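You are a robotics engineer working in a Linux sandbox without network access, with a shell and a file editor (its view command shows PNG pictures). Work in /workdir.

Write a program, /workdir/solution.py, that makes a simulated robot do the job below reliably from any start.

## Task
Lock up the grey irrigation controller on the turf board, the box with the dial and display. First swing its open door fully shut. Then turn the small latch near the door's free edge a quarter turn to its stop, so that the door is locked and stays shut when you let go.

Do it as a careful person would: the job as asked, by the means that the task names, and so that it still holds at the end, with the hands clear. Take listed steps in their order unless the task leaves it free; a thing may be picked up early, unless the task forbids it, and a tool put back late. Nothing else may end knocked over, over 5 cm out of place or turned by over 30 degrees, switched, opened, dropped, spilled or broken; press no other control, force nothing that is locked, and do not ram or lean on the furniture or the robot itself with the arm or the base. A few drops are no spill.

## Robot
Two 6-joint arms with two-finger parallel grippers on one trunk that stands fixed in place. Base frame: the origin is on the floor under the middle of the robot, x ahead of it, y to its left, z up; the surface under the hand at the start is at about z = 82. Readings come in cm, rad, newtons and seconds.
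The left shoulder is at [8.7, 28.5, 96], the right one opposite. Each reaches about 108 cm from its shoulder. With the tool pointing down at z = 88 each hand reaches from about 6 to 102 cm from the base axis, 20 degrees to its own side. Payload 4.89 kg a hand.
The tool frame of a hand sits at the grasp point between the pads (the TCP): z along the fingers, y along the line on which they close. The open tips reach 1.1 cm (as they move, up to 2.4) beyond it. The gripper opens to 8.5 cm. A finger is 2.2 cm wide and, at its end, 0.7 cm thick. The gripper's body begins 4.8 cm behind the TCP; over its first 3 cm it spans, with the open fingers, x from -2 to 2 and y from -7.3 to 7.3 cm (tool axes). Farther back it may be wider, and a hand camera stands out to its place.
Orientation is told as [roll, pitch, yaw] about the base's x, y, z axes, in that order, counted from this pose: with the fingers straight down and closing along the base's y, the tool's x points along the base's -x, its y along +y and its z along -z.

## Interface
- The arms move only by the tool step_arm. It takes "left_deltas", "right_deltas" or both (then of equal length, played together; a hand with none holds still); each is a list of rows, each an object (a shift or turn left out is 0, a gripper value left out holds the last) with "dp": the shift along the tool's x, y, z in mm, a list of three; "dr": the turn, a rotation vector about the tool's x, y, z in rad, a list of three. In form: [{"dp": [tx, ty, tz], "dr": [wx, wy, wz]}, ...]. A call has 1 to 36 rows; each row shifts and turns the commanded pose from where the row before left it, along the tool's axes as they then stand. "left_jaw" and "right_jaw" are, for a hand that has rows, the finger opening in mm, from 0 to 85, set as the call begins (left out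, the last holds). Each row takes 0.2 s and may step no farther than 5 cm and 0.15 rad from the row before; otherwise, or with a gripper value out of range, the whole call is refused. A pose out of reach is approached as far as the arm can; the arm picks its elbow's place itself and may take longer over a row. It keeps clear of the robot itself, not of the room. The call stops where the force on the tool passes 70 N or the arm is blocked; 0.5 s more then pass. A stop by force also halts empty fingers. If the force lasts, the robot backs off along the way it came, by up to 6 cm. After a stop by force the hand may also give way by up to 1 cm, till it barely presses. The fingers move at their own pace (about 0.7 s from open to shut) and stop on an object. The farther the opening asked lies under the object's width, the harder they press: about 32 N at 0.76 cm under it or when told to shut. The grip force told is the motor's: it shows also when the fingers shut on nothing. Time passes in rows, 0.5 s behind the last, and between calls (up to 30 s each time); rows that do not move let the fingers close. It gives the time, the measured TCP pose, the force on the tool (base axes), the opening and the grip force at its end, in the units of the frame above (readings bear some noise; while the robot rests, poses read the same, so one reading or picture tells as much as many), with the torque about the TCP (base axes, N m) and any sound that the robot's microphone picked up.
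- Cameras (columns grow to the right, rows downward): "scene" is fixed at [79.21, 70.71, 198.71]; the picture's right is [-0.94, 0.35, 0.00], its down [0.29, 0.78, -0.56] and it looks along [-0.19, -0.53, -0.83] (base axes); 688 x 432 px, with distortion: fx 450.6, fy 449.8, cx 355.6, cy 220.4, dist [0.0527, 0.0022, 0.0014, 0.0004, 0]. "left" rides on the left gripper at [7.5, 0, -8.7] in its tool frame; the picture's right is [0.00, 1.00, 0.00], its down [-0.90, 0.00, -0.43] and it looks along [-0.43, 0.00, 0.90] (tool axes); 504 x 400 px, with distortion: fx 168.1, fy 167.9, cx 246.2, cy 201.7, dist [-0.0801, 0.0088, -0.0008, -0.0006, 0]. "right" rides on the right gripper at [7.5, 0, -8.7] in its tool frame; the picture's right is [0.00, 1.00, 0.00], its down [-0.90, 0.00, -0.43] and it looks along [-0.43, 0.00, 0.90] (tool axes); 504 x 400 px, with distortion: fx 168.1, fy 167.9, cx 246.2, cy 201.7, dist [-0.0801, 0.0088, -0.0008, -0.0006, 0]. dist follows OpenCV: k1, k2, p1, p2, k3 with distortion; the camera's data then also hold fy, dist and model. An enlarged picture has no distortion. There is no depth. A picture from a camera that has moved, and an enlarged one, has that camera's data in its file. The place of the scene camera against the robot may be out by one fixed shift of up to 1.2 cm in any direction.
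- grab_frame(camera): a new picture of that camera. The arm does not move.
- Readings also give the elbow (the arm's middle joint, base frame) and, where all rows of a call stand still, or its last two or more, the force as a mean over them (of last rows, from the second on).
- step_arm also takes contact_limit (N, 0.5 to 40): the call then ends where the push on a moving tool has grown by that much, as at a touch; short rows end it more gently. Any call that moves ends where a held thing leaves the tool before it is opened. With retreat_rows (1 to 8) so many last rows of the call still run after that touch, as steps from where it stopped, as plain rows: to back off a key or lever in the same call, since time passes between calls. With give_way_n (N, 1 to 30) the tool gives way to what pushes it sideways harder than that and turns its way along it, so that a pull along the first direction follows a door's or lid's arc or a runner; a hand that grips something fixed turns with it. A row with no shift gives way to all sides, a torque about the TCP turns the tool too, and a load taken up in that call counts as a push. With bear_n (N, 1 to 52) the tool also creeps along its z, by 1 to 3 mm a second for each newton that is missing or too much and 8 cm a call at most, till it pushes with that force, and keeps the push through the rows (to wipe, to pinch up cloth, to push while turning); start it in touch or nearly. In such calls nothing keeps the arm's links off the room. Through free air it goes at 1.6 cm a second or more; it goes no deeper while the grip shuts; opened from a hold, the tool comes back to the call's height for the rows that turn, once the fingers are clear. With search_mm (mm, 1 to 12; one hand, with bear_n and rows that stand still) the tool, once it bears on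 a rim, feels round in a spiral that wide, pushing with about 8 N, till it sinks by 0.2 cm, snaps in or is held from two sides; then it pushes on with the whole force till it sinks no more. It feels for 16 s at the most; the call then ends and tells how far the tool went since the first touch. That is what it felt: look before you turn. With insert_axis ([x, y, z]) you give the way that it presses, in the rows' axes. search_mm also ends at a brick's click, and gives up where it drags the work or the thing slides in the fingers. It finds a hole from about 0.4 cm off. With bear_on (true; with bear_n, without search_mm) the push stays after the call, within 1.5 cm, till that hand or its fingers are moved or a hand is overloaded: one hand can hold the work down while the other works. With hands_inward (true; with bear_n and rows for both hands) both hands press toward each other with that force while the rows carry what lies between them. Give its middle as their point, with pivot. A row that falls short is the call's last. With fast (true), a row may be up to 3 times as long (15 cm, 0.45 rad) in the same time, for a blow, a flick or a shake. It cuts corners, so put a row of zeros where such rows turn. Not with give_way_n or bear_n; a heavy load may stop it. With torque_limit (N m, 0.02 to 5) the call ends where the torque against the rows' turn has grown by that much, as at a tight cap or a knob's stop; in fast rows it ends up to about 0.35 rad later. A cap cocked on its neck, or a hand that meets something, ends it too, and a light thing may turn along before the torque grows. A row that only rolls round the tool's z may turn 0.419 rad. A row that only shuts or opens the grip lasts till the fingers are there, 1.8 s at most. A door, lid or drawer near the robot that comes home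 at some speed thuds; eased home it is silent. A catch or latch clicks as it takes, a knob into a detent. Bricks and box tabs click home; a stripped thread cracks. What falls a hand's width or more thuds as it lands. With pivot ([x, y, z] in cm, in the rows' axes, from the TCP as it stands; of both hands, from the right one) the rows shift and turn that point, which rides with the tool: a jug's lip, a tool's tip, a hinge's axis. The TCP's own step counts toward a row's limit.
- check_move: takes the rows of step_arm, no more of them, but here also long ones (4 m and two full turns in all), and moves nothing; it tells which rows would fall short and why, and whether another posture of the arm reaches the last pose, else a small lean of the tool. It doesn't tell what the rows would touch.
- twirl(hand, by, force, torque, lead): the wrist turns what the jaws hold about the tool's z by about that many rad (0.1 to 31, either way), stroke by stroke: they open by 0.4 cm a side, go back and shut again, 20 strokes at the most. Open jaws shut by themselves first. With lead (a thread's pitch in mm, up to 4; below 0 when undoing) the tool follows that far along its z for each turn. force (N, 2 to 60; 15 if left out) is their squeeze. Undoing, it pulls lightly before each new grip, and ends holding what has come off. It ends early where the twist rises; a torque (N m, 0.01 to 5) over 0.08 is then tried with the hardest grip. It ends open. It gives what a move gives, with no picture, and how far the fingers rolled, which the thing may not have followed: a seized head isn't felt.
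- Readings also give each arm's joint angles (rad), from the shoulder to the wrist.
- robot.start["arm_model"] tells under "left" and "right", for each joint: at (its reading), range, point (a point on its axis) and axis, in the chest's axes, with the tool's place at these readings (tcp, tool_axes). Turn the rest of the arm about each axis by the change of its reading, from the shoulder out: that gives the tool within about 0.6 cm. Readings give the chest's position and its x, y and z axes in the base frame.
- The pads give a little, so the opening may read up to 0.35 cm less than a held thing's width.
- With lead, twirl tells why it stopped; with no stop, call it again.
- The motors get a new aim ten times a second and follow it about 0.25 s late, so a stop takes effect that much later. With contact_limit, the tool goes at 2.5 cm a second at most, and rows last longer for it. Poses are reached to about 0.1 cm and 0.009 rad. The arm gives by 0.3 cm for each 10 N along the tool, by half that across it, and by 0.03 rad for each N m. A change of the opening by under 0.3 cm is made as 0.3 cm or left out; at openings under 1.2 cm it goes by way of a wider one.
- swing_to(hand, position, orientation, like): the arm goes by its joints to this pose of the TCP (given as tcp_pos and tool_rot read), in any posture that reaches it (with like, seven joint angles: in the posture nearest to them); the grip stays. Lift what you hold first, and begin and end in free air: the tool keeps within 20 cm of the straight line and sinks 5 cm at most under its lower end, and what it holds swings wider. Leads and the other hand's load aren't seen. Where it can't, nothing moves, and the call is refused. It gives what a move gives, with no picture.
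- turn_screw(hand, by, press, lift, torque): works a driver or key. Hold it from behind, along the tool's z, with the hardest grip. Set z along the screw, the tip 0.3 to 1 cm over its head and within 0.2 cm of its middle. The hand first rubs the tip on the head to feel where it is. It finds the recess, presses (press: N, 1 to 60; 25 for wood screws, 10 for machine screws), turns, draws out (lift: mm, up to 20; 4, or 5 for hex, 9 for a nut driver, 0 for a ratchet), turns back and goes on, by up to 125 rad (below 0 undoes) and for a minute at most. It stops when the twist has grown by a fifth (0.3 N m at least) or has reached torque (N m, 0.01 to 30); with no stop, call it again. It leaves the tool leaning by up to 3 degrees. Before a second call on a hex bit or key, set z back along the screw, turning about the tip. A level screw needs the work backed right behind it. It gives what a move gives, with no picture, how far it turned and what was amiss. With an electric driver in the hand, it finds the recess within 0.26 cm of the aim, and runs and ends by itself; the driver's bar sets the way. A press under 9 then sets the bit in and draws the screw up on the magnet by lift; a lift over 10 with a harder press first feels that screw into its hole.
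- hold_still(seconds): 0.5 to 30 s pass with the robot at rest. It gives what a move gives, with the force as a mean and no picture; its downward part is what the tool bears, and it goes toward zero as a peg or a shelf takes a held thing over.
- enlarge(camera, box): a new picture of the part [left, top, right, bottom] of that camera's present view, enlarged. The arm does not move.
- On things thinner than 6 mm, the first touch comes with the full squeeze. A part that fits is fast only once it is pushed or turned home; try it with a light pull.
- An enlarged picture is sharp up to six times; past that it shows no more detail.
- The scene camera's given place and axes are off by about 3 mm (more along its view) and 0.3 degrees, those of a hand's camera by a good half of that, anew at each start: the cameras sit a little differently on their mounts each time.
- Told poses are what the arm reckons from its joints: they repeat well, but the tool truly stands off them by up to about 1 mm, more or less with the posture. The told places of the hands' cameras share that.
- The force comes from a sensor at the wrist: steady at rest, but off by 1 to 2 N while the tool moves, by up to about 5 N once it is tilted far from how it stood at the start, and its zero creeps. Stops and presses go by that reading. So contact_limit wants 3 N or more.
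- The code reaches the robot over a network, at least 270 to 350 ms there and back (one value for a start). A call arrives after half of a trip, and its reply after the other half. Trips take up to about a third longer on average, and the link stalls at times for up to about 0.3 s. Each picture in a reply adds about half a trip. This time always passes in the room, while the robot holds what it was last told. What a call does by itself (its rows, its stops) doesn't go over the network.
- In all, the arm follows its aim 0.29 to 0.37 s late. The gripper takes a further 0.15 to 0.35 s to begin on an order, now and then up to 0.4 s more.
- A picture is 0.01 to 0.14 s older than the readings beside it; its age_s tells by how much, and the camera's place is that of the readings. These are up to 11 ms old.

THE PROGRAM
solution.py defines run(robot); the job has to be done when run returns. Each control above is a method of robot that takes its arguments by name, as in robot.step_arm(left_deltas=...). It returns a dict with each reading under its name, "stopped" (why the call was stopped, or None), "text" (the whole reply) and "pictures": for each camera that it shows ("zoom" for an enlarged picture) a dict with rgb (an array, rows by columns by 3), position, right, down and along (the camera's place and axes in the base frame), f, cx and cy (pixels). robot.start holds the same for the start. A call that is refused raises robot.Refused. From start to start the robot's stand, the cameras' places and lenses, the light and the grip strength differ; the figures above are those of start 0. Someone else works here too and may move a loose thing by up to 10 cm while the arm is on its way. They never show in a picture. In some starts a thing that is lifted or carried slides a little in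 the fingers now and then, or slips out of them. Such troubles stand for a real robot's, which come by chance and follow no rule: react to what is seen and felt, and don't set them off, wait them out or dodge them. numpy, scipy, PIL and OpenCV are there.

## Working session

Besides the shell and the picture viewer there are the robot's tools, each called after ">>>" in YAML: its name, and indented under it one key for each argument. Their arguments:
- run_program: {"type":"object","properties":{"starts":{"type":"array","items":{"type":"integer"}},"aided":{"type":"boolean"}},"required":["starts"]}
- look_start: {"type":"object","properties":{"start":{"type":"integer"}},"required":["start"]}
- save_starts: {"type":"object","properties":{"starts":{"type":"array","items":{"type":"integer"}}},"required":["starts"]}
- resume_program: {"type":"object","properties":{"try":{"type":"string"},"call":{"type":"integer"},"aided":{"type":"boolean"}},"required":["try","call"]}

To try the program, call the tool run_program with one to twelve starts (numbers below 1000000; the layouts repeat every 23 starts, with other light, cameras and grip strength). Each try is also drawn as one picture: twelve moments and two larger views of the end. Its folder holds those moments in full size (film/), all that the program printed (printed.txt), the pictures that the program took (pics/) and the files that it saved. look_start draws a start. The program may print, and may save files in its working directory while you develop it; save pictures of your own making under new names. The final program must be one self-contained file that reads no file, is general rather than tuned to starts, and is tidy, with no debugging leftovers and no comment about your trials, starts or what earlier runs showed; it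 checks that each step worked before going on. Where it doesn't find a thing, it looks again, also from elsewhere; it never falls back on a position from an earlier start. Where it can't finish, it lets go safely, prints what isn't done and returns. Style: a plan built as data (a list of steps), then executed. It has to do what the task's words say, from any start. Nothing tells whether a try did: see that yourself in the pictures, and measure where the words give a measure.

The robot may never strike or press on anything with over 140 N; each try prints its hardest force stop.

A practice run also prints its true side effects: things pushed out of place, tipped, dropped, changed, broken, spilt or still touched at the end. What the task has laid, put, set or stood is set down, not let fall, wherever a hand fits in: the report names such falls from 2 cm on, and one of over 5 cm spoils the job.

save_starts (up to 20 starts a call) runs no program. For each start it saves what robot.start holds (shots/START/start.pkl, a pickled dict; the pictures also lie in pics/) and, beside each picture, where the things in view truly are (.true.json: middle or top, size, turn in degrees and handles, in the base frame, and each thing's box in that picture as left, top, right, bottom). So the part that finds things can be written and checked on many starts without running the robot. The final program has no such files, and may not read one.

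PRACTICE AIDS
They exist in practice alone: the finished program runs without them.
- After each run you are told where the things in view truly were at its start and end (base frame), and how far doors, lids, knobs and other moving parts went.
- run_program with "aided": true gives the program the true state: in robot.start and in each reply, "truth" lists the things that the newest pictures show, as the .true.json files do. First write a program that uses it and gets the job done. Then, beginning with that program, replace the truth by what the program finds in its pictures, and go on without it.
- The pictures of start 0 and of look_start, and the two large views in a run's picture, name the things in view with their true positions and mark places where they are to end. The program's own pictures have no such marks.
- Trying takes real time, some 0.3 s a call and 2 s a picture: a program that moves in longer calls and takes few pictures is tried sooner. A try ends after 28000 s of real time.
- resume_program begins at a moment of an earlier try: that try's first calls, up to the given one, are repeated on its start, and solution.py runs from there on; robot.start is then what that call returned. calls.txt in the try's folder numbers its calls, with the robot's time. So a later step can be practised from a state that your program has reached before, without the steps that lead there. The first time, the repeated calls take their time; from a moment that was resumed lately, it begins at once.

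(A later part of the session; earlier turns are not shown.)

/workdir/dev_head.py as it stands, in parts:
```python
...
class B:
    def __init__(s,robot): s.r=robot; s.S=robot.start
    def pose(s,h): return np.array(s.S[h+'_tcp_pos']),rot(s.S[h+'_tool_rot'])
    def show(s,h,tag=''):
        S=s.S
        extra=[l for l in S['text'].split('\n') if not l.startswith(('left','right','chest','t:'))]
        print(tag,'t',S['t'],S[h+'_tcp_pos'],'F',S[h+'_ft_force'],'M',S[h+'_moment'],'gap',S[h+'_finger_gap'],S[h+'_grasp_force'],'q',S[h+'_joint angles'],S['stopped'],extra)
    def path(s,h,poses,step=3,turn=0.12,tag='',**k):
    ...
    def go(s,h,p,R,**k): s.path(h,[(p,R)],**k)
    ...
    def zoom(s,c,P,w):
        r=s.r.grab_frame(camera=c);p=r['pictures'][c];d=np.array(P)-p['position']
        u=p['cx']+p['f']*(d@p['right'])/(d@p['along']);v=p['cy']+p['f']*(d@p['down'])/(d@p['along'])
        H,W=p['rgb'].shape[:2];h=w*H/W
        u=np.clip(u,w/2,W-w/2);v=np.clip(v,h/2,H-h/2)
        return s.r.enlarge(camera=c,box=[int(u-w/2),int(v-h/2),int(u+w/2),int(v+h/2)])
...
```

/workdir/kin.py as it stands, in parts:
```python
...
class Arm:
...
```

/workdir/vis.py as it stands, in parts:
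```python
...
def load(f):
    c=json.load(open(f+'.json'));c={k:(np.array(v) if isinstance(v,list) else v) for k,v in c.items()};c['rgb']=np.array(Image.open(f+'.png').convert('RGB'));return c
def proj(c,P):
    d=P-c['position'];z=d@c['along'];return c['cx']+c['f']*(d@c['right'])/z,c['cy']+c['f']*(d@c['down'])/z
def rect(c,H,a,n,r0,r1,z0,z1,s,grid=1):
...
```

View /workdir/pics/a.png

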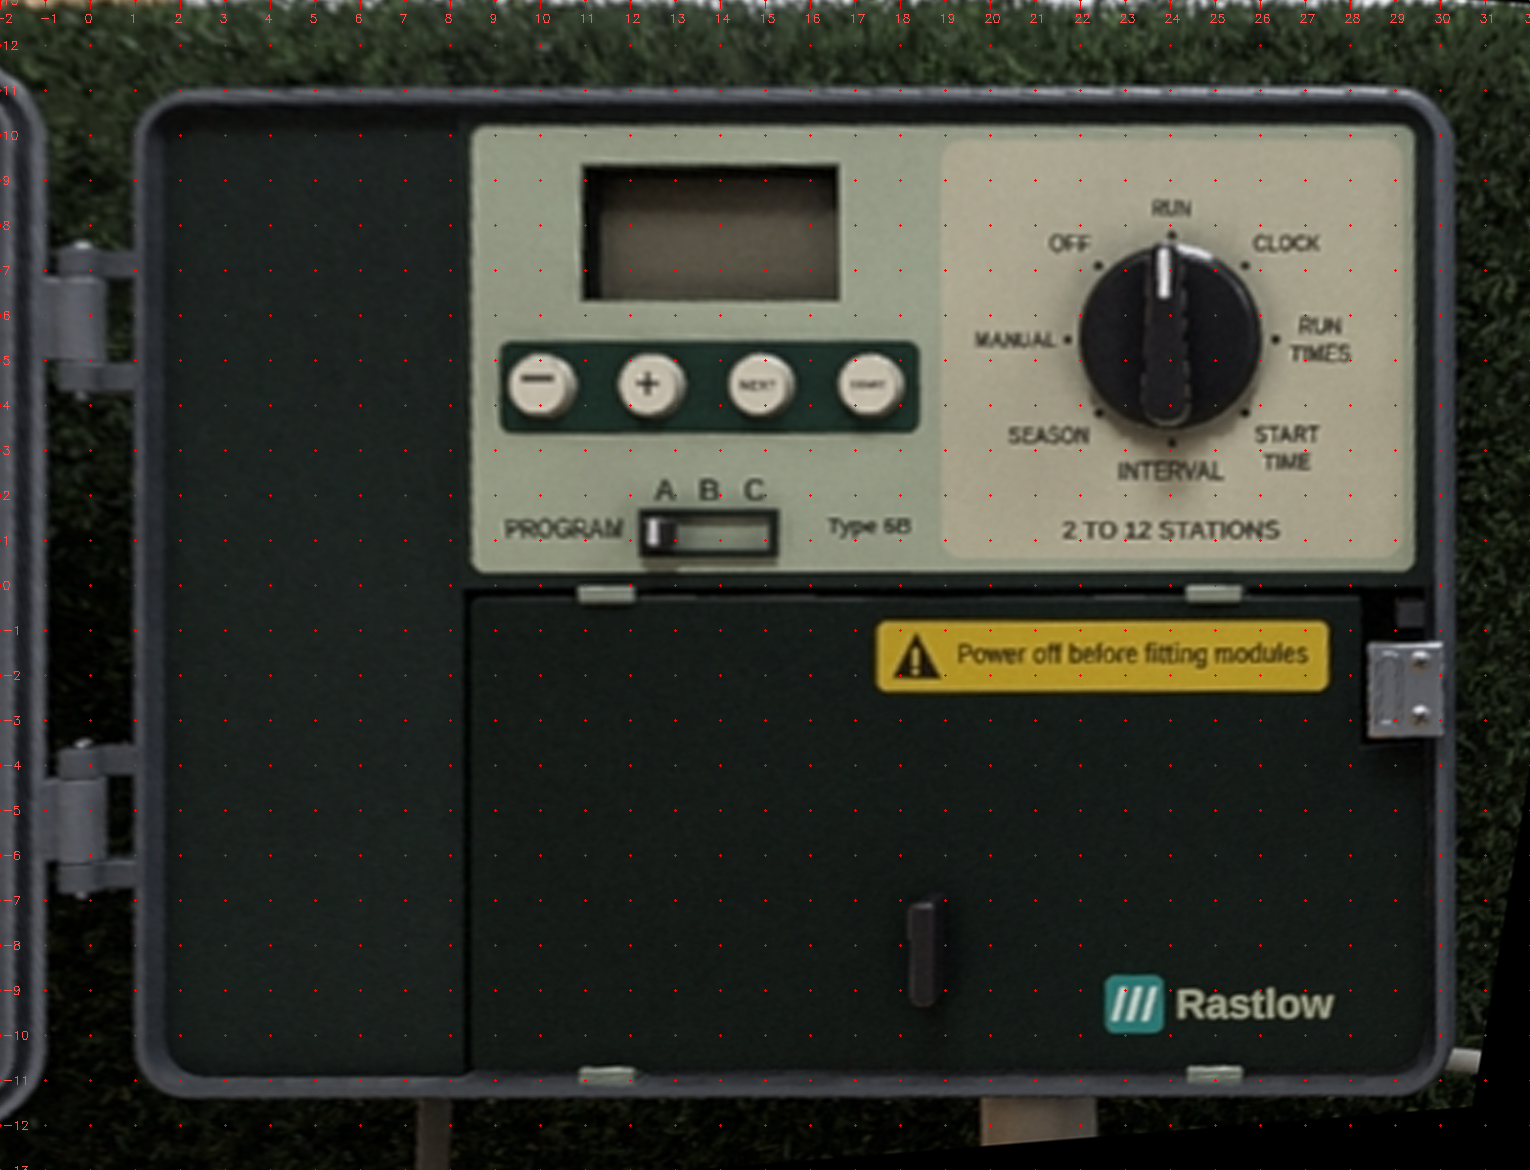

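View /workdir/pics/b.png

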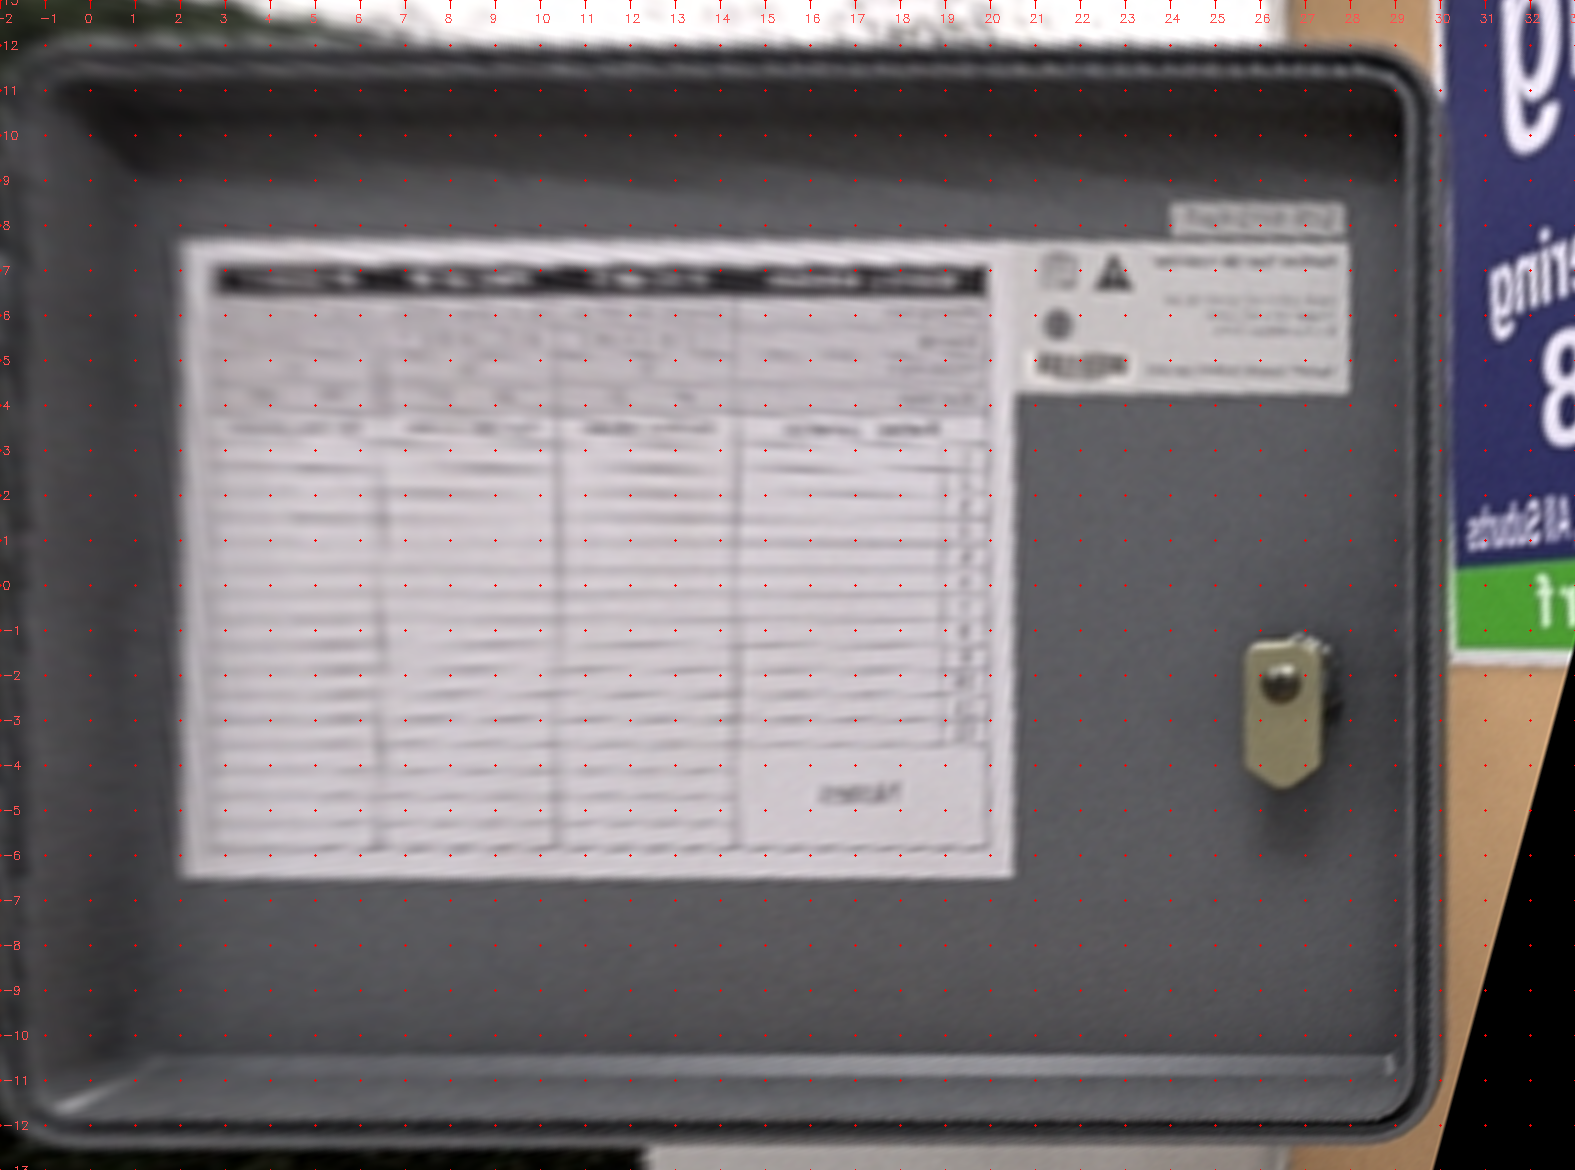

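View /workdir/pics/c.png

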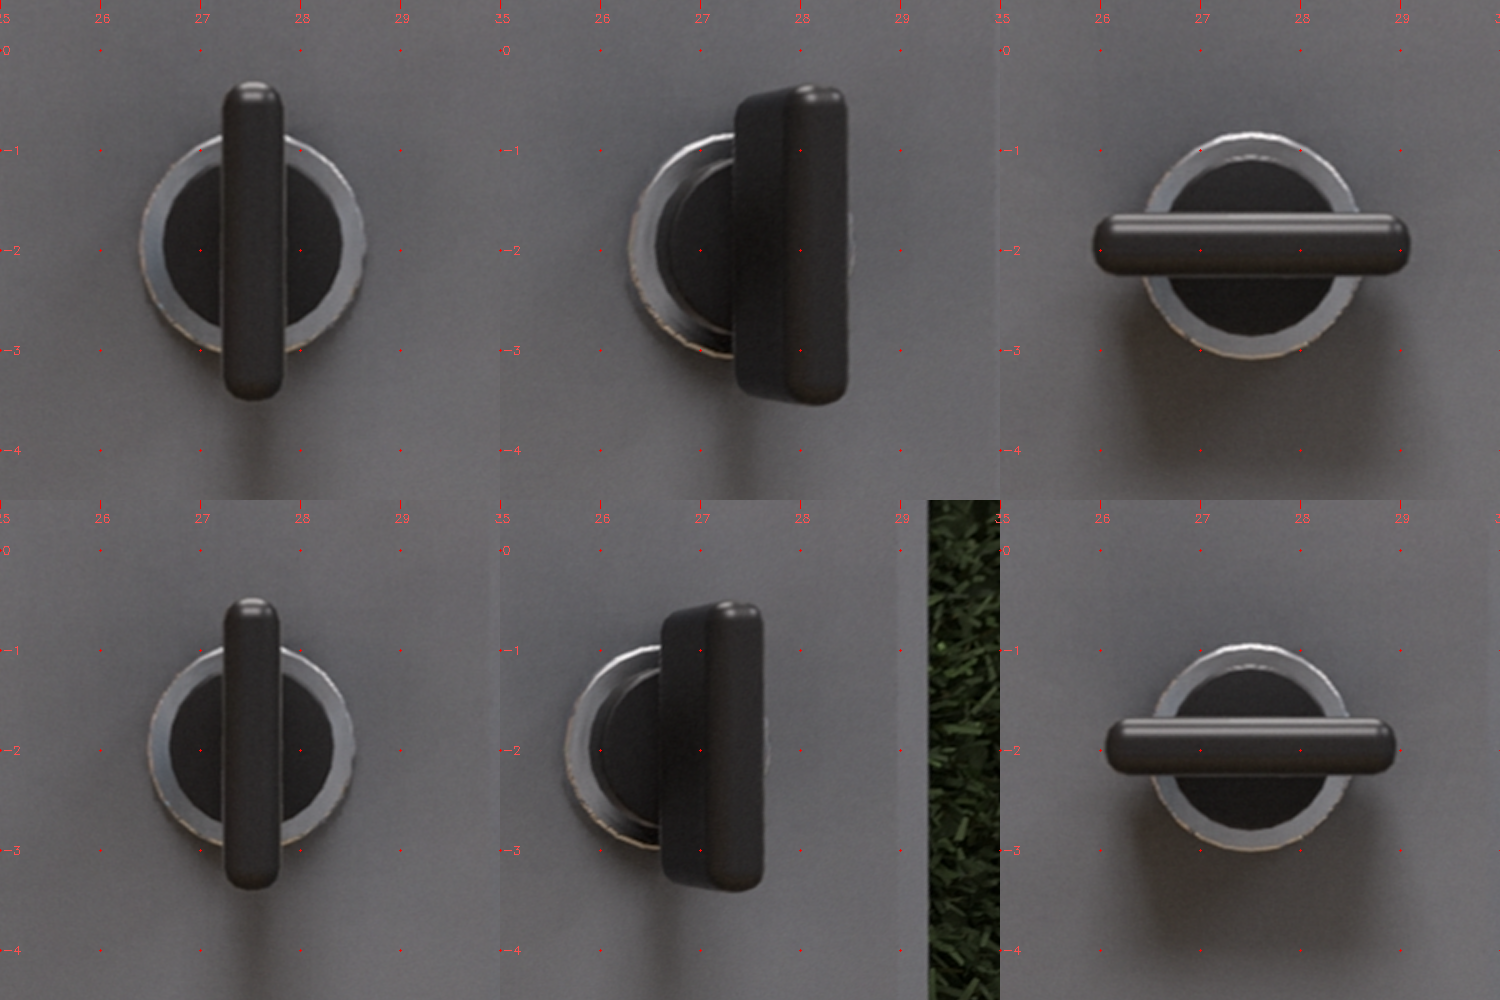

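```bash
cd /workdir; python -c "
from vis import *
Image.fromarray(rect(load('runs/005_start1/pics/085_zoom'),(87.6,25.9,128.25),0,2.2,14,32,2,13,60)).save('pics/a.png')"
cat > solution.py <<'E'
"""Shut the irrigation controller's door and lock it with its quarter-turn latch.

The controller is found by matching scale drawings of its parts to the hand
cameras' pictures. The left hand pushes the door round its hinge with its shut
fingers and then turns the latch; the right hand only carries a second camera.

Lengths are in cm and angles in degrees. A place on the box or on its door is
(r, n, z): along the face from the hinge, out of the face, up from the hinge's middle.
"""
from collections import namedtuple
from dataclasses import dataclass

import cv2
import numpy as np
from scipy.optimize import minimize
from scipy.spatial.transform import Rotation

WORKER, WATCHER = "left", "right"
UP = np.array([0.0, 0.0, 1.0])

# The robot.
FINGERS_DOWN = np.diag([-1.0, 1.0, -1.0])
CAMERA_IN_TOOL = np.array([7.5, 0.0, -8.7])
TIP_REACH = 2.4
ROWS_PER_CALL = 36

# The controller's build.
DOOR_WIDTH, DOOR_HEIGHT, DOOR_FACE = 30.5, 23.0, 2.2
WIDEST_OPENING = 170.0
LATCH_R, LATCH_Z, WING_N = 27.4, -2.2, 3.5
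WING_GAP = (0.25, 0.95)
QUARTER_TURN = 90.0

# How the job is done.
PUSH_R, PUSH_Z = 27.5, -7.5   # where the fingertips bear on the door, below the latch
ORBIT_R, HOVER_N = 41.0, 7.0  # the fingertips' way round the free edge
AJAR = 12.0                   # the swing is checked here, well short of the controls
SHUT_TOLERANCE = 0.9
GRIP_STANDOFF = 0.9           # fingertips to door: clear of the latch's hub
LATCH_JAW_MM = 26
GUARD_N, SWING_N, HOME_N = 10.0, 20.0, 12.0
TWIST_LIMITS_NM = (0.4, 0.8)
MAX_SETBACKS = 4

# Level poses close to the robot from which to search: (position, heading).
LOOKOUTS = [
    {WORKER: ((45, 32, 136), -10), WATCHER: ((45, -10, 136), 15)},
    {WORKER: ((42, 55, 126), 0), WATCHER: ((44, 12, 146), 20)},
    {WATCHER: ((44, -35, 126), 0), WORKER: ((44, 8, 146), -20)},
]
# Places (r, n, z) beside the box for the watching hand, out of the other arm's way.
WATCH_POSTS = [(56, 38, 10), (60, 26, 12), (56, 44, 20)]
# Distances of the camera from the box when it sights along the latch's axis.
LATCH_RANGES = [24.0, 30.0, 21.0]


class Setback(Exception):
    """A step did not have its intended effect."""


def require(condition, complaint):
    if not condition:
        raise Setback(complaint)


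# ---------------------------------------------------------------- geometry

def about(axis, degrees):
    return Rotation.from_euler(axis, degrees, degrees=True).as_matrix()


def pointing(heading, dip=0.0, twist=0.0):
    """Tool axes for fingers along `heading`, `dip` below level, twisted anticlockwise."""
    return about("z", heading) @ about("y", dip - 90) @ FINGERS_DOWN @ about("z", -twist)


@dataclass
class Face:
    """An upright plane through `origin` that is seen squarely along `heading`."""
    origin: np.ndarray
    heading: float

    @property
    def axes(self):
        c, s = np.cos(np.radians(self.heading)), np.sin(np.radians(self.heading))
        return np.array([[s, -c, 0.0], [-c, -s, 0.0], UP])

    def place(self, r, n, z):
        return self.origin + np.stack(np.broadcast_arrays(r, n, z), axis=-1) @ self.axes

    def local(self, point):
        return self.axes @ (point - self.origin)

    def shifted(self, r, n, z):
        return Face(self.place(r, n, z), self.heading)

    def opened(self, angle):
        return Face(self.origin, self.heading - angle)


# ---------------------------------------------------------------- drawings

def patch(r0, r1, z0, z1):
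    return lambda r, z: (r0 <= r) & (r <= r1) & (z0 <= z) & (z <= z1)


def disc(r0, z0, radius):
    return lambda r, z: np.hypot(r - r0, z - z0) <= radius


def raster(extent, cell):
    r0, r1, z0, z1 = extent
    return np.meshgrid(np.arange(r0, r1 + cell / 2, cell), np.arange(z1, z0 - cell / 2, -cell))


@dataclass
class Drawing:
    """Coloured shapes on a plain ground, lying `n` in front of a face."""
    extent: tuple
    n: float
    ground: tuple
    shapes: list

    def paint(self, cell, turned=0.0):
        r, z = raster(self.extent, cell)
        layers = []
        for dr in (-cell / 3, 0, cell / 3):
            for dz in (-cell / 3, 0, cell / 3):
                spot = (r + dr + 1j * (z + dz)) * np.exp(-1j * np.radians(turned))
                layer = np.full(r.shape + (3,), self.ground, np.float32)
                for covers, colour in self.shapes:
                    layer[covers(spot.real, spot.imag)] = colour
                layers.append(layer)
        return soften(np.mean(layers, axis=0))

    def points(self, face, cell, extent=None):
        r, z = raster(extent or self.extent, cell)
        return face.place(r, self.n, z)


PANEL = Drawing((5.0, 29.6, -10.5, 10.6), -0.4, (25, 30, 28), [
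    (patch(8.55, 29.45, 0.2, 10.15), (150, 158, 135)),     # fascia
    (patch(19.0, 29.15, 0.55, 9.85), (168, 162, 140)),     # dial plate
    (disc(24.0, 5.4, 2.0), (28, 28, 30)),                  # dial
    (patch(10.95, 16.65, 6.25, 9.25), (65, 60, 52)),       # display
    (patch(9.15, 18.45, 3.35, 5.35), (28, 48, 38)),        # key strip
    *[(disc(r, 4.35, 0.7), (170, 165, 150)) for r in (10.1, 12.5, 15.0, 17.4)],
    (patch(12.2, 15.3, 0.6, 1.6), (60, 65, 58)),           # slide switch
    (patch(17.5, 27.5, -2.45, -0.85), (160, 135, 35)),     # warning label
    (patch(22.6, 23.9, -10.0, -8.7), (75, 135, 128)),      # emblem
    (patch(24.2, 27.6, -9.7, -9.0), (90, 95, 80)),         # maker's name
])
DOOR_INSIDE = Drawing((1.6, 29.0, -9.0, 9.0), 1.9, (88, 88, 92), [
    (patch(2.3, 20.7, -6.7, 7.5), (200, 198, 202)),        # schedule sheet
    (patch(3.0, 20.1, 6.3, 6.9), (80, 78, 80)),            # its heading
    (patch(20.7, 28.1, 4.05, 7.45), (185, 183, 182)),      # rating label
    (patch(24.1, 28.0, 7.6, 8.3), (160, 158, 158)),        # serial number
])
DOOR_OUTSIDE = Drawing((17.0, 29.0, 4.5, 10.0), DOOR_FACE, (108, 108, 112), [
    (patch(25.7, 28.1, 6.3, 8.7), (85, 155, 148)),         # emblem
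    (patch(18.9, 25.1, 7.1, 8.3), (145, 145, 147)),        # maker's name
    (patch(22.0, 25.1, 5.9, 6.4), (130, 130, 132)),        # type
])
LATCH = Drawing((-1.9, 1.9, -1.9, 1.9), WING_N, (100, 100, 102), [
    (disc(0, 0, 1.06), (120, 120, 122)),                   # ring
    (disc(0, 0, 0.85), (38, 38, 38)),                      # hub
    (patch(-0.29, 0.29, -1.48, 1.48), (45, 44, 42)),       # wing
])


# ---------------------------------------------------------------- vision

def soften(image):
    return cv2.GaussianBlur(image.astype(np.float32), (0, 0), 0.9)


def project(view, points):
    """Columns and rows of base-frame points in a picture."""
    rays = points - np.asarray(view["position"])
    depth = np.maximum(rays @ view["along"], 1e-3)
    x = np.clip(rays @ view["right"] / depth, -4, 4)
    y = np.clip(rays @ view["down"] / depth, -4, 4)
    k1, k2, p1, p2, k3 = view.get("dist", np.zeros(5))
    rr = x * x + y * y
    radial = 1 + rr * (k1 + rr * (k2 + rr * k3))
    across = x * radial + 2 * p1 * x * y + p2 * (rr + 2 * x * x)
    down = y * radial + 2 * p2 * x * y + p1 * (rr + 2 * y * y)
    return view["cx"] + view["f"] * across, view["cy"] + view.get("fy", view["f"]) * down


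def sample(view, points):
    """What a picture shows at a grid of points."""
    columns, rows = (a.astype(np.float32) for a in project(view, points))
    return soften(cv2.remap(np.asarray(view["rgb"], np.uint8), columns, rows, cv2.INTER_LINEAR))


def likeness(first, second):
    a, b = ((image - image.mean(axis=(0, 1))).ravel() for image in (first, second))
    return float(a @ b / (np.linalg.norm(a) * np.linalg.norm(b) + 1e-6))


def slide(seen, extent, drawing, painted, cell):
    """Best likeness of a painted drawing within a sampled extent, and its shift (r, z)."""
    scores = cv2.matchTemplate(seen.astype(np.uint8), painted.astype(np.uint8), cv2.TM_CCOEFF_NORMED)
    _, score, _, (column, row) = cv2.minMaxLoc(scores)
    return score, extent[0] + column * cell - drawing.extent[0], extent[3] - row * cell - drawing.extent[3]


def climb(score, start, strides):
    """The top score near `start`, and the values that give it."""
    simplex = np.vstack([start, start + np.diag(strides)])
    best = minimize(lambda values: -score(*values), start, method="Nelder-Mead",
                    options={"initial_simplex": simplex, "xatol": 0.01, "maxfev": 400})
    return -best.fun, best.x


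def spot_box(view, cell=0.5):
    """Search a whole picture for the panel, over distances and headings."""
    painted = PANEL.paint(cell)
    found = []
    for heading in (-30, -15, 0, 15, 30):
        for distance in np.geomspace(28, 90, 21):
            plane = Face(np.asarray(view["position"]), heading).shifted(0, -distance, 0)
            extent = tuple(distance * np.array([-1.2, 1.2, -0.7, 0.6]))
            seen = sample(view, PANEL.points(plane, cell, extent))
            score, r, z = slide(seen, extent, PANEL, painted, cell)
            found.append((score, plane.shifted(r, 0, z)))
    return max(found, key=lambda match: match[0])


def fit_box(views, box, cell):
    """Move the box until its panel matches all the views."""
    painted = PANEL.paint(cell)

    def moved(r, n, z, turn):
        return box.shifted(r + DOOR_WIDTH / 2, n, z).opened(turn).shifted(-DOOR_WIDTH / 2, 0, 0)

    def score(*move):
        points = PANEL.points(moved(*move), cell)
        return np.mean([likeness(sample(view, points), painted) for view in views])

    top, move = climb(score, np.zeros(4), cell * np.array([2, 2, 2, 10]))
    return top, moved(*move)


def fit_door(views, box, cell=0.25):
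    """The opening at which the door's visible side best matches one of the views."""
    found = [(0.0, 0.0)]
    for drawing, side in ((DOOR_INSIDE, -1), (DOOR_OUTSIDE, 1)):
        painted = drawing.paint(cell)
        for angle in np.arange(-4.0, WIDEST_OPENING, 0.5):
            door = box.opened(angle)
            for view in views:
                eye = door.local(np.asarray(view["position"]))
                if side * (eye[1] - drawing.n) > 0.15 * np.linalg.norm(eye):
                    found.append((likeness(sample(view, drawing.points(door, cell)), painted), angle))
    return max(found)


def fit_latch(view, box, cell=0.05, reach=4.0):
    """Likeness, place (r, z) and anticlockwise turn from upright of the shut door's latch."""
    extent = (LATCH_R - reach, LATCH_R + reach, LATCH_Z - reach, LATCH_Z + reach)
    seen = sample(view, LATCH.points(box, cell, extent))
    rough = max((*slide(seen, extent, LATCH, LATCH.paint(cell, turned), cell), turned)
                for turned in range(-40, 140, 10))

    def score(r, z, turned):
        return likeness(sample(view, LATCH.points(box.shifted(r, 0, z), cell)), LATCH.paint(cell, turned))

    top, values = climb(score, np.array(rough[1:]), [cell, cell, 4.0])
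    return (top, *values)


# ---------------------------------------------------------------- robot

class Job:
    """The robot, its latest readings, and what has been found out so far."""

    def __init__(self, robot):
        self.robot = robot
        self.readings = robot.start
        self.box = None
        self.door_angle = None
        self.latch = None
        self.wing_angle = None

    def pose(self, hand=WORKER):
        axes = Rotation.from_euler("xyz", self.readings[hand + "_tool_rot"]).as_matrix() @ FINGERS_DOWN
        return np.array(self.readings[hand + "_tcp_pos"], float), axes

    def fingertips(self):
        position, axes = self.pose()
        return position + TIP_REACH * axes[:, 2]

    def twist(self):
        """The working hand's anticlockwise turn about the box's normal."""
        r, _, z = self.box.axes @ self.pose()[1][:, 0]
        return np.degrees(np.arctan2(r, -z))

    def follow(self, poses, hand=WORKER, stride=2.5, turn=0.12, **limits):
        """Go through the poses in rows of at most `stride` cm and `turn` rad; tell why it stopped."""
        position, axes = self.pose(hand)
        rows = []
        for goal, goal_axes in poses:
            shift = goal - position
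            spin = Rotation.from_matrix(axes.T @ goal_axes).as_rotvec()
            count = int(max(np.linalg.norm(shift) / stride, np.linalg.norm(spin) / turn)) + 1
            for _ in range(count):
                rows.append({"dp": (10 * axes.T @ shift / count).tolist(), "dr": (spin / count).tolist()})
                axes = axes @ Rotation.from_rotvec(spin / count).as_matrix()
            position = goal
        for first in range(0, len(rows), ROWS_PER_CALL):
            self.readings = self.robot.step_arm(**{hand + "_deltas": rows[first:first + ROWS_PER_CALL]}, **limits)
            if self.readings["stopped"]:
                break
        return self.readings["stopped"]

    def move(self, poses, hand=WORKER, **manner):
        """Follow the poses and make sure that the hand arrived."""
        stopped = self.follow(poses, hand, **manner)
        require(not stopped, f"the {hand} hand was held up: {stopped}")
        require(np.linalg.norm(self.pose(hand)[0] - poses[-1][0]) < 1.0, f"the {hand} hand fell short")

    def set_jaws(self, opening_mm):
        """Drive the working hand's fingers and give their gap."""
        self.readings = self.robot.step_arm(**{WORKER + "_deltas": [{}] * 6, WORKER + "_jaw": opening_mm})
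        return self.readings[WORKER + "_finger_gap"]

    def draw_back(self, distance):
        position, axes = self.pose()
        self.move([(position - distance * axes[:, 2], axes)], stride=1.0)

    def picture(self, camera):
        return self.robot.grab_frame(camera=camera)["pictures"][camera]

    def close_up(self, camera, points, margin=12):
        """An enlarged picture that covers the points, or the plain one if they are out of view."""
        view = self.picture(camera)
        pixels = np.stack(project(view, np.reshape(points, (-1, 3))), axis=-1)
        size = np.shape(view["rgb"])[1::-1]
        low = np.clip(pixels.min(axis=0) - margin, 0, size)
        high = np.clip(pixels.max(axis=0) + margin, 0, size)
        if min(high - low) < 2 * margin:
            return view
        return self.robot.enlarge(camera=camera, box=[int(v) for v in (*low, *high)])["pictures"]["zoom"]


def tips_at(point, axes):
    return point - TIP_REACH * axes[:, 2], axes


def arc(box, first, last, r=PUSH_R, n=DOOR_FACE, spacing=2.0):
    """Poses that carry the fingertips round the hinge, from one opening of the door to another.

    The wider the door stands, the more the hand reaches round it, leaning down so
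    that the wrist's axes never line up. At the shut door it points squarely.
    """
    angles = np.linspace(first, last, int(abs(last - first) / spacing) + 2)
    return [tips_at(box.opened(angle).place(r, n, PUSH_Z), pointing(box.heading - 0.48 * angle, 0.21 * angle))
            for angle in angles]


def at_latch(job, standoff):
    return tips_at(job.latch.place(0, DOOR_FACE + standoff, 0), pointing(job.box.heading, twist=job.wing_angle))


def sight_door(job):
    """The door's opening, seen from one watch post after another until it is plain."""
    box = job.box
    swept = [box.opened(angle).place(DOOR_WIDTH, 0, z)
             for angle in np.linspace(0, WIDEST_OPENING, 9) for z in (-DOOR_HEIGHT / 2, DOOR_HEIGHT / 2)]
    for post in WATCH_POSTS:
        if np.linalg.norm(job.pose(WATCHER)[0] - box.place(*post)) > 1.0:
            job.move([(box.place(*post), pointing(box.heading + 35))], WATCHER)
        score, angle = fit_door([job.close_up(WATCHER, swept), job.picture(WORKER)], box)
        if score > 0.7:
            return angle
    raise Setback("the door can't be made out")


def sight_latch(job, twist):
    """The latch's (r, z, turn), seen along its axis with the hand at the given twist."""
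    axes = pointing(job.box.heading, twist=twist)
    around = LATCH.points(job.box.shifted(LATCH_R, 0, LATCH_Z), 1.0, (-3, 3, -3, 3))
    for distance in LATCH_RANGES:
        job.move([(job.box.place(LATCH_R, distance, LATCH_Z) - axes @ CAMERA_IN_TOOL, axes)])
        score, *latch = fit_latch(job.close_up(WORKER, around), job.box)
        if score > 0.65:
            return np.array(latch)
    raise Setback("the latch can't be made out")


# ---------------------------------------------------------------- steps

def find_controller(job):
    for lookout in LOOKOUTS:
        for hand, (position, heading) in lookout.items():
            job.move([(np.array(position, float), pointing(heading))], hand)
        for camera in lookout:
            score, box = spot_box(job.picture(camera))
            if score < 0.6:
                continue
            views = [job.close_up(hand, PANEL.points(box, 1.0)) for hand in lookout]
            for cell in (0.4, 0.15):
                score, box = fit_box(views, box, cell)
            if score > 0.85:
                job.box = box
                return
    raise Setback("no box with a dial and a display is in sight")


def find_door(job):
    job.door_angle = sight_door(job)


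def reach_behind_door(job):
    require(job.set_jaws(0) < WING_GAP[0], "the fingers don't shut")
    r, n, _ = job.box.local(job.fingertips())
    bearing = np.degrees(np.arctan2(n, r) - np.arctan2(HOVER_N, ORBIT_R))
    job.move(arc(job.box, bearing, job.door_angle, ORBIT_R, HOVER_N, spacing=10.0))
    job.move(arc(job.box, job.door_angle, job.door_angle, n=HOVER_N), stride=0.5, contact_limit=GUARD_N)


def swing_door(job):
    if job.door_angle > AJAR:
        job.move(arc(job.box, job.door_angle, AJAR), stride=1.0, contact_limit=SWING_N)
        seen = sight_door(job)
        require(seen < AJAR + 5, f"the door still stands {seen:.0f} degrees open")
        job.door_angle = AJAR


def press_door_home(job):
    slow_from = min(job.door_angle, 3.0)
    if job.door_angle > slow_from:
        job.move(arc(job.box, job.door_angle, slow_from), stride=0.4, contact_limit=SWING_N)
    stopped = job.follow(arc(job.box, slow_from, -4.0), stride=0.12, contact_limit=HOME_N)
    require(stopped, "the door met no stop")
    proud = job.box.local(job.fingertips())[1] - DOOR_FACE
    require(abs(proud) < SHUT_TOLERANCE, f"the door stopped {proud:.1f} cm off its seat")
    job.box = job.box.shifted(0, proud, 0)  # touch tells the depth better than the cameras do
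    job.draw_back(9.0)


def find_latch(job):
    """Two sightings half a turn apart, so that the camera's mounting error cancels."""
    first, second = (sight_latch(job, twist) for twist in (-QUARTER_TURN, QUARTER_TURN))
    require(np.all(np.abs(first - second) < (1.5, 1.5, 15)), "the two sightings of the latch disagree")
    r, z, job.wing_angle = (first + second) / 2
    job.latch = job.box.shifted(r, 0, z)


def grip_latch(job):
    job.move([at_latch(job, 4.5)])
    require(job.set_jaws(LATCH_JAW_MM) > 2 * WING_GAP[1], "the fingers don't open")
    grip = at_latch(job, GRIP_STANDOFF)
    for _ in range(3):
        job.move([grip], stride=0.3, contact_limit=GUARD_N)
        if np.linalg.norm(job.pose()[0] - grip[0]) < 0.08:
            break
    gap = job.set_jaws(0)
    require(WING_GAP[0] < gap < WING_GAP[1], f"the fingers closed to {gap:.1f} cm, not on the wing")


def turn_latch(job):
    """Anticlockwise swings the hanging cam toward its keeper at the free edge."""
    for limit in TWIST_LIMITS_NM:
        for goal, pace in ((QUARTER_TURN - 10, 0.05), (QUARTER_TURN + 12, 0.015)):
            position, axes = job.pose()
            turned = axes @ about("z", min(job.twist() - goal, 0))
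            stopped = job.follow([(position, turned)], turn=pace, torque_limit=limit)
            if stopped:
                break
        require(stopped, "the latch met no stop")
        if job.twist() > QUARTER_TURN - 1.5:
            return
    raise Setback(f"the latch sticks at {job.twist():.0f} degrees")


def let_go(job):
    """Open the fingers if they hold anything, then draw them straight back from the box."""
    if WING_GAP[0] < job.readings[WORKER + "_finger_gap"] < LATCH_JAW_MM / 10 - 0.2:
        require(job.set_jaws(LATCH_JAW_MM) > 2 * WING_GAP[1], "the fingers don't open")
    if job.box and np.hypot(*job.box.local(job.fingertips())[:2]) < ORBIT_R - 5:
        job.draw_back(8.0)


def check_locked(job):
    turned = sight_latch(job, QUARTER_TURN)[2]
    require(abs(turned - QUARTER_TURN) < 5, f"the latch stands at {turned:.0f} degrees")
    opening = sight_door(job)
    require(opening < 3, f"the door stands {opening:.0f} degrees open")


def withdraw(job):
    job.move([(job.box.place(DOOR_WIDTH / 2, 32, 4), pointing(job.box.heading))])


# ---------------------------------------------------------------- plan

Step = namedtuple("Step", "name action retry_from")

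PLAN = [
    Step("find the controller", find_controller, None),
    Step("find the door", find_door, find_door),
    Step("reach behind the door", reach_behind_door, find_door),
    Step("swing the door to", swing_door, find_door),
    Step("press the door home", press_door_home, find_door),
    Step("find the latch", find_latch, find_door),
    Step("grip the latch", grip_latch, find_door),
    Step("turn the latch to its stop", turn_latch, find_door),
    Step("let go of the latch", let_go, check_locked),
    Step("check that the door is locked", check_locked, find_door),
    Step("take the hand clear", withdraw, withdraw),
]


def attempt(name, action, job):
    try:
        action(job)
    except (Setback, job.robot.Refused) as trouble:
        print(f"Could not {name}: {trouble}.")
        return False
    return True


def run(robot):
    job = Job(robot)
    actions = [step.action for step in PLAN]
    index = setbacks = 0
    while index < len(PLAN):
        step = PLAN[index]
        if attempt(step.name, step.action, job):
            index += 1
            continue
        setbacks += 1
        clear = attempt("back away", let_go, job)
        if not clear or step.retry_from is None or setbacks > MAX_SETBACKS:
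            print("Not done: " + "; ".join(left.name for left in PLAN[index:]) + ".")
            return
        index = actions.index(step.retry_from)
    print("The door is shut and its latch is turned to the stop.")
E
cp solution.py main.py
cat > debug_tail.py <<'E'


_attempt = attempt
def attempt(name, action, job):
    ok = _attempt(name, action, job)
    S = job.readings
    print('##', name, ok, 't', S['t'], 'tcp', S['left_tcp_pos'], 'F', S['left_ft_force'], 'M', S['left_moment'], 'gap', S['left_finger_gap'], S['left_grasp_force'],
          '| box', job.box and (job.box.origin.round(2).tolist(), round(float(job.box.heading), 2)), 'door', job.door_angle,
          'latch', job.latch and job.latch.place(0, WING_N, 0).round(2).tolist(), job.wing_angle and round(job.wing_angle, 1), 'twist', job.box and round(job.twist(), 1))
    return ok
def _wrap(n):
    f = globals()[n]
    def g(*a, **k):
        r = f(*a, **k); print('   ', n, [round(float(v), 3) if np.isscalar(v) else (v.origin.round(2).tolist(), round(float(v.heading), 2)) for v in r]); return r
    globals()[n] = g
for _n in ('spot_box', 'fit_box', 'fit_door', 'fit_latch'): _wrap(_n)
_run = run
class _Spy:
    def __init__(s, r): s.r = r
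    def __getattr__(s, n): return getattr(s.r, n)
    def step_arm(s, **k):
        S = s.r.step_arm(**k)
        extra = [l[:110] for l in S['text'].split('\n') if not l.startswith(('left', 'right', 'chest', 't:'))]
        print('      .', S['t'], S['left_tcp_pos'], S['left_ft_force'], S['left_moment'], extra or '')
        return S
def run(robot): _run(_Spy(robot))
E
cat main.py debug_tail.py > solution.py
cat > t1.py <<'E'
from main import *
from vis import load
import time,pickle,kin
np.set_printoptions(precision=2,suppress=True,linewidth=200)
P='runs/003_start1/pics/'
for f in ('004_right','011_left'):
    t=time.time();s,b=spot_box(load(P+f));print(s,b,time.time()-t)
    for c in (.4,.15):
        s,b=fit_box([load(P+'008_zoom'),load(P+'012_zoom')],b,c);print(s,b,time.time()-t)
    print(fit_door([load(P+f)],b),time.time()-t)
P='runs/005_start1/pics/'
for f in ('078_zoom','085_zoom'): print(fit_door([load(P+f)],b))
for f in ('083_zoom','133_zoom'): t=time.time();print(fit_latch(load(P+f),b),time.time()-t)
st=pickle.load(open('shots/0/start.pkl','rb'))
L=kin.Arm(st,'left');R=kin.Arm(st,'right')
for A,h in ((L,'left'),(R,'right')):
    q=A.q0.copy()
    for lo in LOOKOUTS:
        q,e=A.go(lo[h][0],pointing(lo[h][1]),q);print(h,lo[h],q,round(e,2))
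for H in [(87.6,26,128),(92.6,31,128)]:
    box=Face(np.array(H),0);q=R.q0.copy()
    for p in WATCH_POSTS: q,e=R.go(box.place(*p),pointing(35),q);print('post',p,q,round(e,2))
    for a0 in (140,160):
        q,e=L.go((45,32,136),pointing(-10),L.q0.copy());Q=[];E=[]
        for p,r in arc(box,85,a0,ORBIT_R,HOVER_N,10)+arc(box,a0,a0,n=HOVER_N)+arc(box,a0,0,spacing=10):
            q,e=L.go(p,r,q,2);Q.append(q);E.append(e)
        print(H,a0,np.min(Q,0),np.max(Q,0),round(max(E),2))
E
python t1.py
```

```text
0.9736573696136475 Face(origin=array([ 86.35,  25.88, 127.79]), heading=0) 0.7445051670074463
0.981288343667984 Face(origin=array([ 87.26,  25.99, 128.12]), heading=np.float64(-0.0406511737482502)) 0.8254823684692383
0.9695095121860504 Face(origin=array([ 87.26,  25.97, 128.09]), heading=np.float64(0.08691542440640404)) 1.1999459266662598
(0.9731701612472534, np.float64(141.5)) 1.3697447776794434
0.975797176361084 Face(origin=array([ 88.12,  25.65, 128.22]), heading=0) 0.6827957630157471
0.9812892079353333 Face(origin=array([ 87.26,  26.  , 128.11]), heading=np.float64(-0.04086916194912896)) 0.7668421268463135
0.969511091709137 Face(origin=array([ 87.26,  25.97, 128.09]), heading=np.float64(0.07034353925048784)) 1.0671122074127197
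(0.9734370708465576, np.float64(140.0)) 1.1911439895629883
(0.39721834659576416, np.float64(-4.0))
(0.7713318467140198, np.float64(-4.0))
(np.float64(0.9266265034675598), np.float64(27.468523192745486), np.float64(-2.058225020268927), np.float64(-0.10207335835344478)) 0.27129507064819336
(np.float64(0.6149694323539734), np.float64(27.459323987074846), np.float64(-2.0883809005223735), np.float64(90.47035713461894)) 0.26125454902648926
left ((45, 32, 136), -10) [-0.61 -0.78  0.    2.36  3.14  0.79 -0.  ] 0.0
left ((42, 55, 126), 0) [-1.7  -0.63  0.    2.58  3.51 -0.13  0.  ] 0.0
left ((44, 8, 146), -20) [-1.64 -1.48  0.    1.88  1.98 -0.42 -0.  ] 0.54
right ((45, -10, 136), 15) [ 0.56 -0.25  0.    2.11  3.43  1.87  0.  ] 0.0
right ((44, 12, 146), 20) [0.97 0.17 0.   1.45 3.19 2.19 0.  ] 0.0
right ((44, -35, 126), 0) [-0.57 -0.79  0.    2.62  3.4   1.    0.  ] 0.0
post (56, 38, 10) [-0.67 -0.46  0.    2.19  3.3   0.29  0.  ] 0.0
post (60, 26, 12) [-0.54 -0.11  0.    1.89  3.35  0.42  0.  ] 0.0
post (56, 44, 20) [-0.95 -0.67  0.    2.02  2.93  0.01  0.01] 0.0
(87.6, 26, 128) 140 [-1.02 -0.86  0.    0.99  0.74  0.31 -2.39] [0.49 0.81 0.   2.3  3.62 2.06 0.02] 0.0
(87.6, 26, 128) 160 [-1.02 -0.86  0.    0.03  0.52  0.31 -2.39] [0.49 1.   0.   2.3  3.62 2.06 0.02] 2.97
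post (56, 38, 10) [-0.37 -0.3   0.    2.09  3.36  0.59  0.  ] 0.0
post (60, 26, 12) [-0.36  0.01  0.    1.78  3.36  0.6   0.  ] 0.0
post (56, 44, 20) [-0.48 -0.5   0.    1.95  3.02  0.47  0.  ] 0.0
(92.6, 31, 128) 140 [-0.98 -0.63  0.    0.63  0.62  0.31 -2.38] [0.39 0.84 0.   2.26 3.61 1.96 0.01] 0.0
(92.6, 31, 128) 160 [-0.98 -0.63  0.    0.03  0.48  0.31 -2.38] [0.39 1.03 0.   2.26 3.61 1.96 0.01] 6.22
```

View /workdir/pics/a.png

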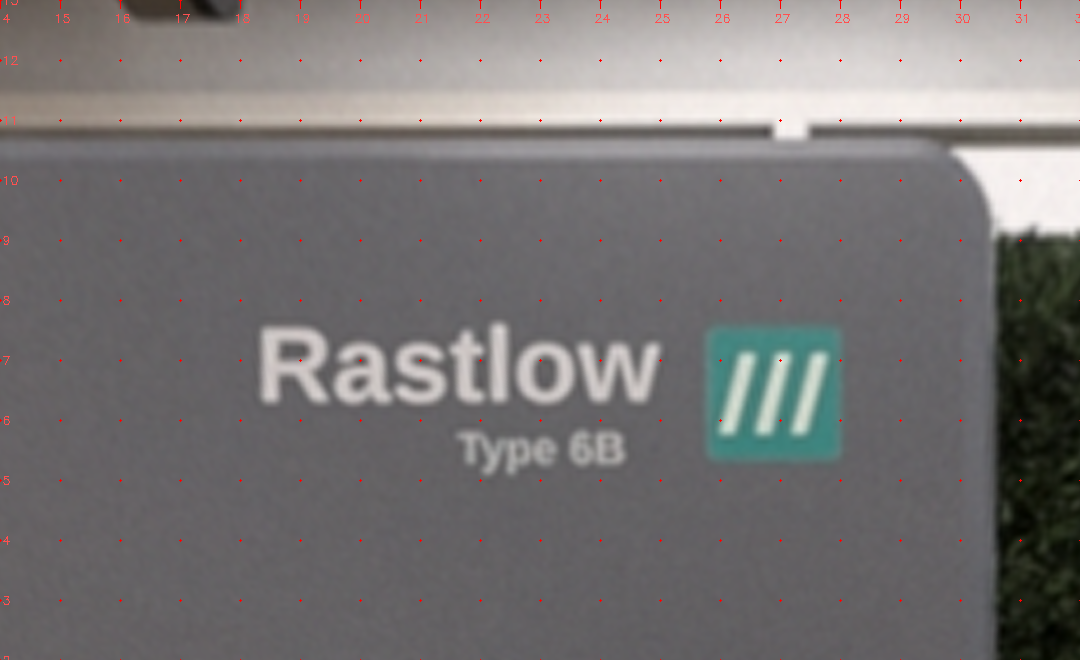

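```bash
cd /workdir; python - <<'E'
s=open('main.py').read()
def rep(a,b):
    global s
    assert a in s,a
    s=s.replace(a,b)
rep("(17.0, 29.0, 4.5, 10.0)","(17.0, 29.0, 4.0, 9.0)")
rep("patch(25.7, 28.1, 6.3, 8.7), (85, 155, 148)),  ","patch(25.8, 28.05, 5.3, 7.55), (95, 152, 143)),")
rep("patch(18.9, 25.1, 7.1, 8.3), (145, 145, 147)),   ","patch(18.35, 25.0, 6.25, 7.35), (155, 152, 152)),")
rep("patch(22.0, 25.1, 5.9, 6.4), (130, 130, 132)),   ","patch(21.65, 24.45, 5.25, 5.8), (140, 138, 140)),")
rep("((42, 55, 126), 0)","((46, 48, 128), 5)")
rep("((44, 8, 146), -20)","((48, 15, 146), -10)")
rep("[(56, 38, 10), (60, 26, 12), (56, 44, 20)]","[(56, 36, 10), (60, 26, 12), (52, 36, 22)]")
rep("box.heading + 35","box.heading + 25")
rep("score > 0.65","score > 0.45")
open('main.py','w').write(s)
E
cat main.py debug_tail.py > solution.py; sed -i 's/pointing(35)/pointing(25)/' t1.py; python t1.py | tail -22
cat > t2.py <<'E'
from main import *
import pickle,kin
np.set_printoptions(precision=2,suppress=True,linewidth=200)
st=pickle.load(open('shots/0/start.pkl','rb'));L=kin.Arm(st,'left')
box=Face(np.array((92.6,31,128)),0)
for a0 in (150,165):
  for cap in (45,55,67):
    for dip in (20,30):
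        q,e=L.go((45,32,136),pointing(-10),L.q0.copy());Q=[];E=[]
        for a,r in [(a,39) for a in np.linspace(85,a0,8)]+[(a0,27.5)]:
            p,R=tips_at(box.opened(a).place(r,7,-7.5),pointing(-min(.48*a,cap),min(.25*a,dip)))
            q,e=L.go(p,R,q,3);Q.append(q);E.append(e)
        print(a0,cap,dip,np.min(Q,0),np.array(E[-3:]))
E
python t2.py
```

```text
0.969511091709137 Face(origin=array([ 87.26,  25.97, 128.09]), heading=np.float64(0.07034353925048784)) 0.9904358386993408
(0.9734370708465576, np.float64(140.0)) 1.1087212562561035
(0.9226822853088379, np.float64(0.5))
(0.9169777631759644, np.float64(0.5))
(np.float64(0.9266265034675598), np.float64(27.468523192745486), np.float64(-2.058225020268927), np.float64(-0.10207335835344478)) 0.2660942077636719
(np.float64(0.6149694323539734), np.float64(27.459323987074846), np.float64(-2.0883809005223735), np.float64(90.47035713461894)) 0.26560163497924805
left ((45, 32, 136), -10) [-0.61 -0.78  0.    2.36  3.14  0.79 -0.  ] 0.0
left ((46, 48, 128), 5) [-1.2  -0.74  0.    2.55  3.38  0.46 -0.  ] 0.0
left ((48, 15, 146), -10) [ 0.42 -0.32  0.    1.9   3.15  1.82 -0.  ] 0.0
right ((45, -10, 136), 15) [ 0.56 -0.25  0.    2.11  3.43  1.87  0.  ] 0.0
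right ((44, 12, 146), 20) [0.97 0.17 0.   1.45 3.19 2.19 0.  ] 0.0
right ((44, -35, 126), 0) [-0.57 -0.79  0.    2.62  3.4   1.    0.  ] 0.0
post (56, 36, 10) [-0.52 -0.47  0.    2.19  3.29  0.61  0.  ] 0.0
post (60, 26, 12) [-0.47 -0.18  0.    1.95  3.34  0.66  0.  ] 0.0
post (52, 36, 22) [-0.34 -0.45  0.    1.87  3.    0.79  0.  ] 0.0
(87.6, 26, 128) 140 [-1.02 -0.86  0.    0.99  0.74  0.31 -2.39] [0.49 0.81 0.   2.3  3.62 2.06 0.02] 0.0
(87.6, 26, 128) 160 [-1.02 -0.86  0.    0.03  0.52  0.31 -2.39] [0.49 1.   0.   2.3  3.62 2.06 0.02] 2.97
post (56, 36, 10) [-0.24 -0.29  0.    2.08  3.37  0.9   0.  ] 0.0
post (60, 26, 12) [-0.28 -0.04  0.    1.83  3.36  0.85  0.  ] 0.0
post (52, 36, 22) [-0.09 -0.27  0.    1.77  3.06  1.04  0.  ] 0.0
(92.6, 31, 128) 140 [-0.98 -0.63  0.    0.63  0.62  0.31 -2.38] [0.39 0.84 0.   2.26 3.61 1.96 0.01] 0.0
(92.6, 31, 128) 160 [-0.98 -0.63  0.    0.03  0.48  0.31 -2.38] [0.39 1.03 0.   2.26 3.61 1.96 0.01] 6.22
150 45 20 [-0.97 -0.55  0.    1.11  1.21  0.36 -2.07] [0. 0. 0.]
150 45 30 [-0.93 -0.55  0.    1.03  1.35  0.38 -1.88] [0. 0. 0.]
150 55 20 [-0.95 -0.55  0.    0.73  0.83  0.36 -2.36] [0. 0. 0.]
150 55 30 [-0.92 -0.55  0.    0.71  1.02  0.38 -2.13] [0. 0. 0.]
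150 67 20 [-0.95 -0.55  0.    0.03  0.27  0.36 -2.54] [0.   0.93 0.  ]
150 67 30 [-0.92 -0.55  0.    0.03  0.47  0.38 -2.32] [0.   0.59 0.  ]
165 45 20 [-0.97 -0.55  0.    0.7   1.22  0.35 -2.06] [0. 0. 0.]
165 45 30 [-0.93 -0.55  0.    0.53  1.35  0.38 -1.88] [0. 0. 0.]
165 55 20 [-0.95 -0.55  0.    0.03  0.78  0.35 -2.36] [0.   0.78 0.  ]
165 55 30 [-0.92 -0.55  0.    0.03  0.94  0.38 -2.12] [0.  1.2 0. ]
165 67 20 [-0.95 -0.55  0.    0.03  0.37  0.36 -2.53] [1.88 4.48 2.16]
165 67 30 [-0.92 -0.55  0.    0.03  0.55  0.38 -2.32] [1.59 4.5  2.42]
```

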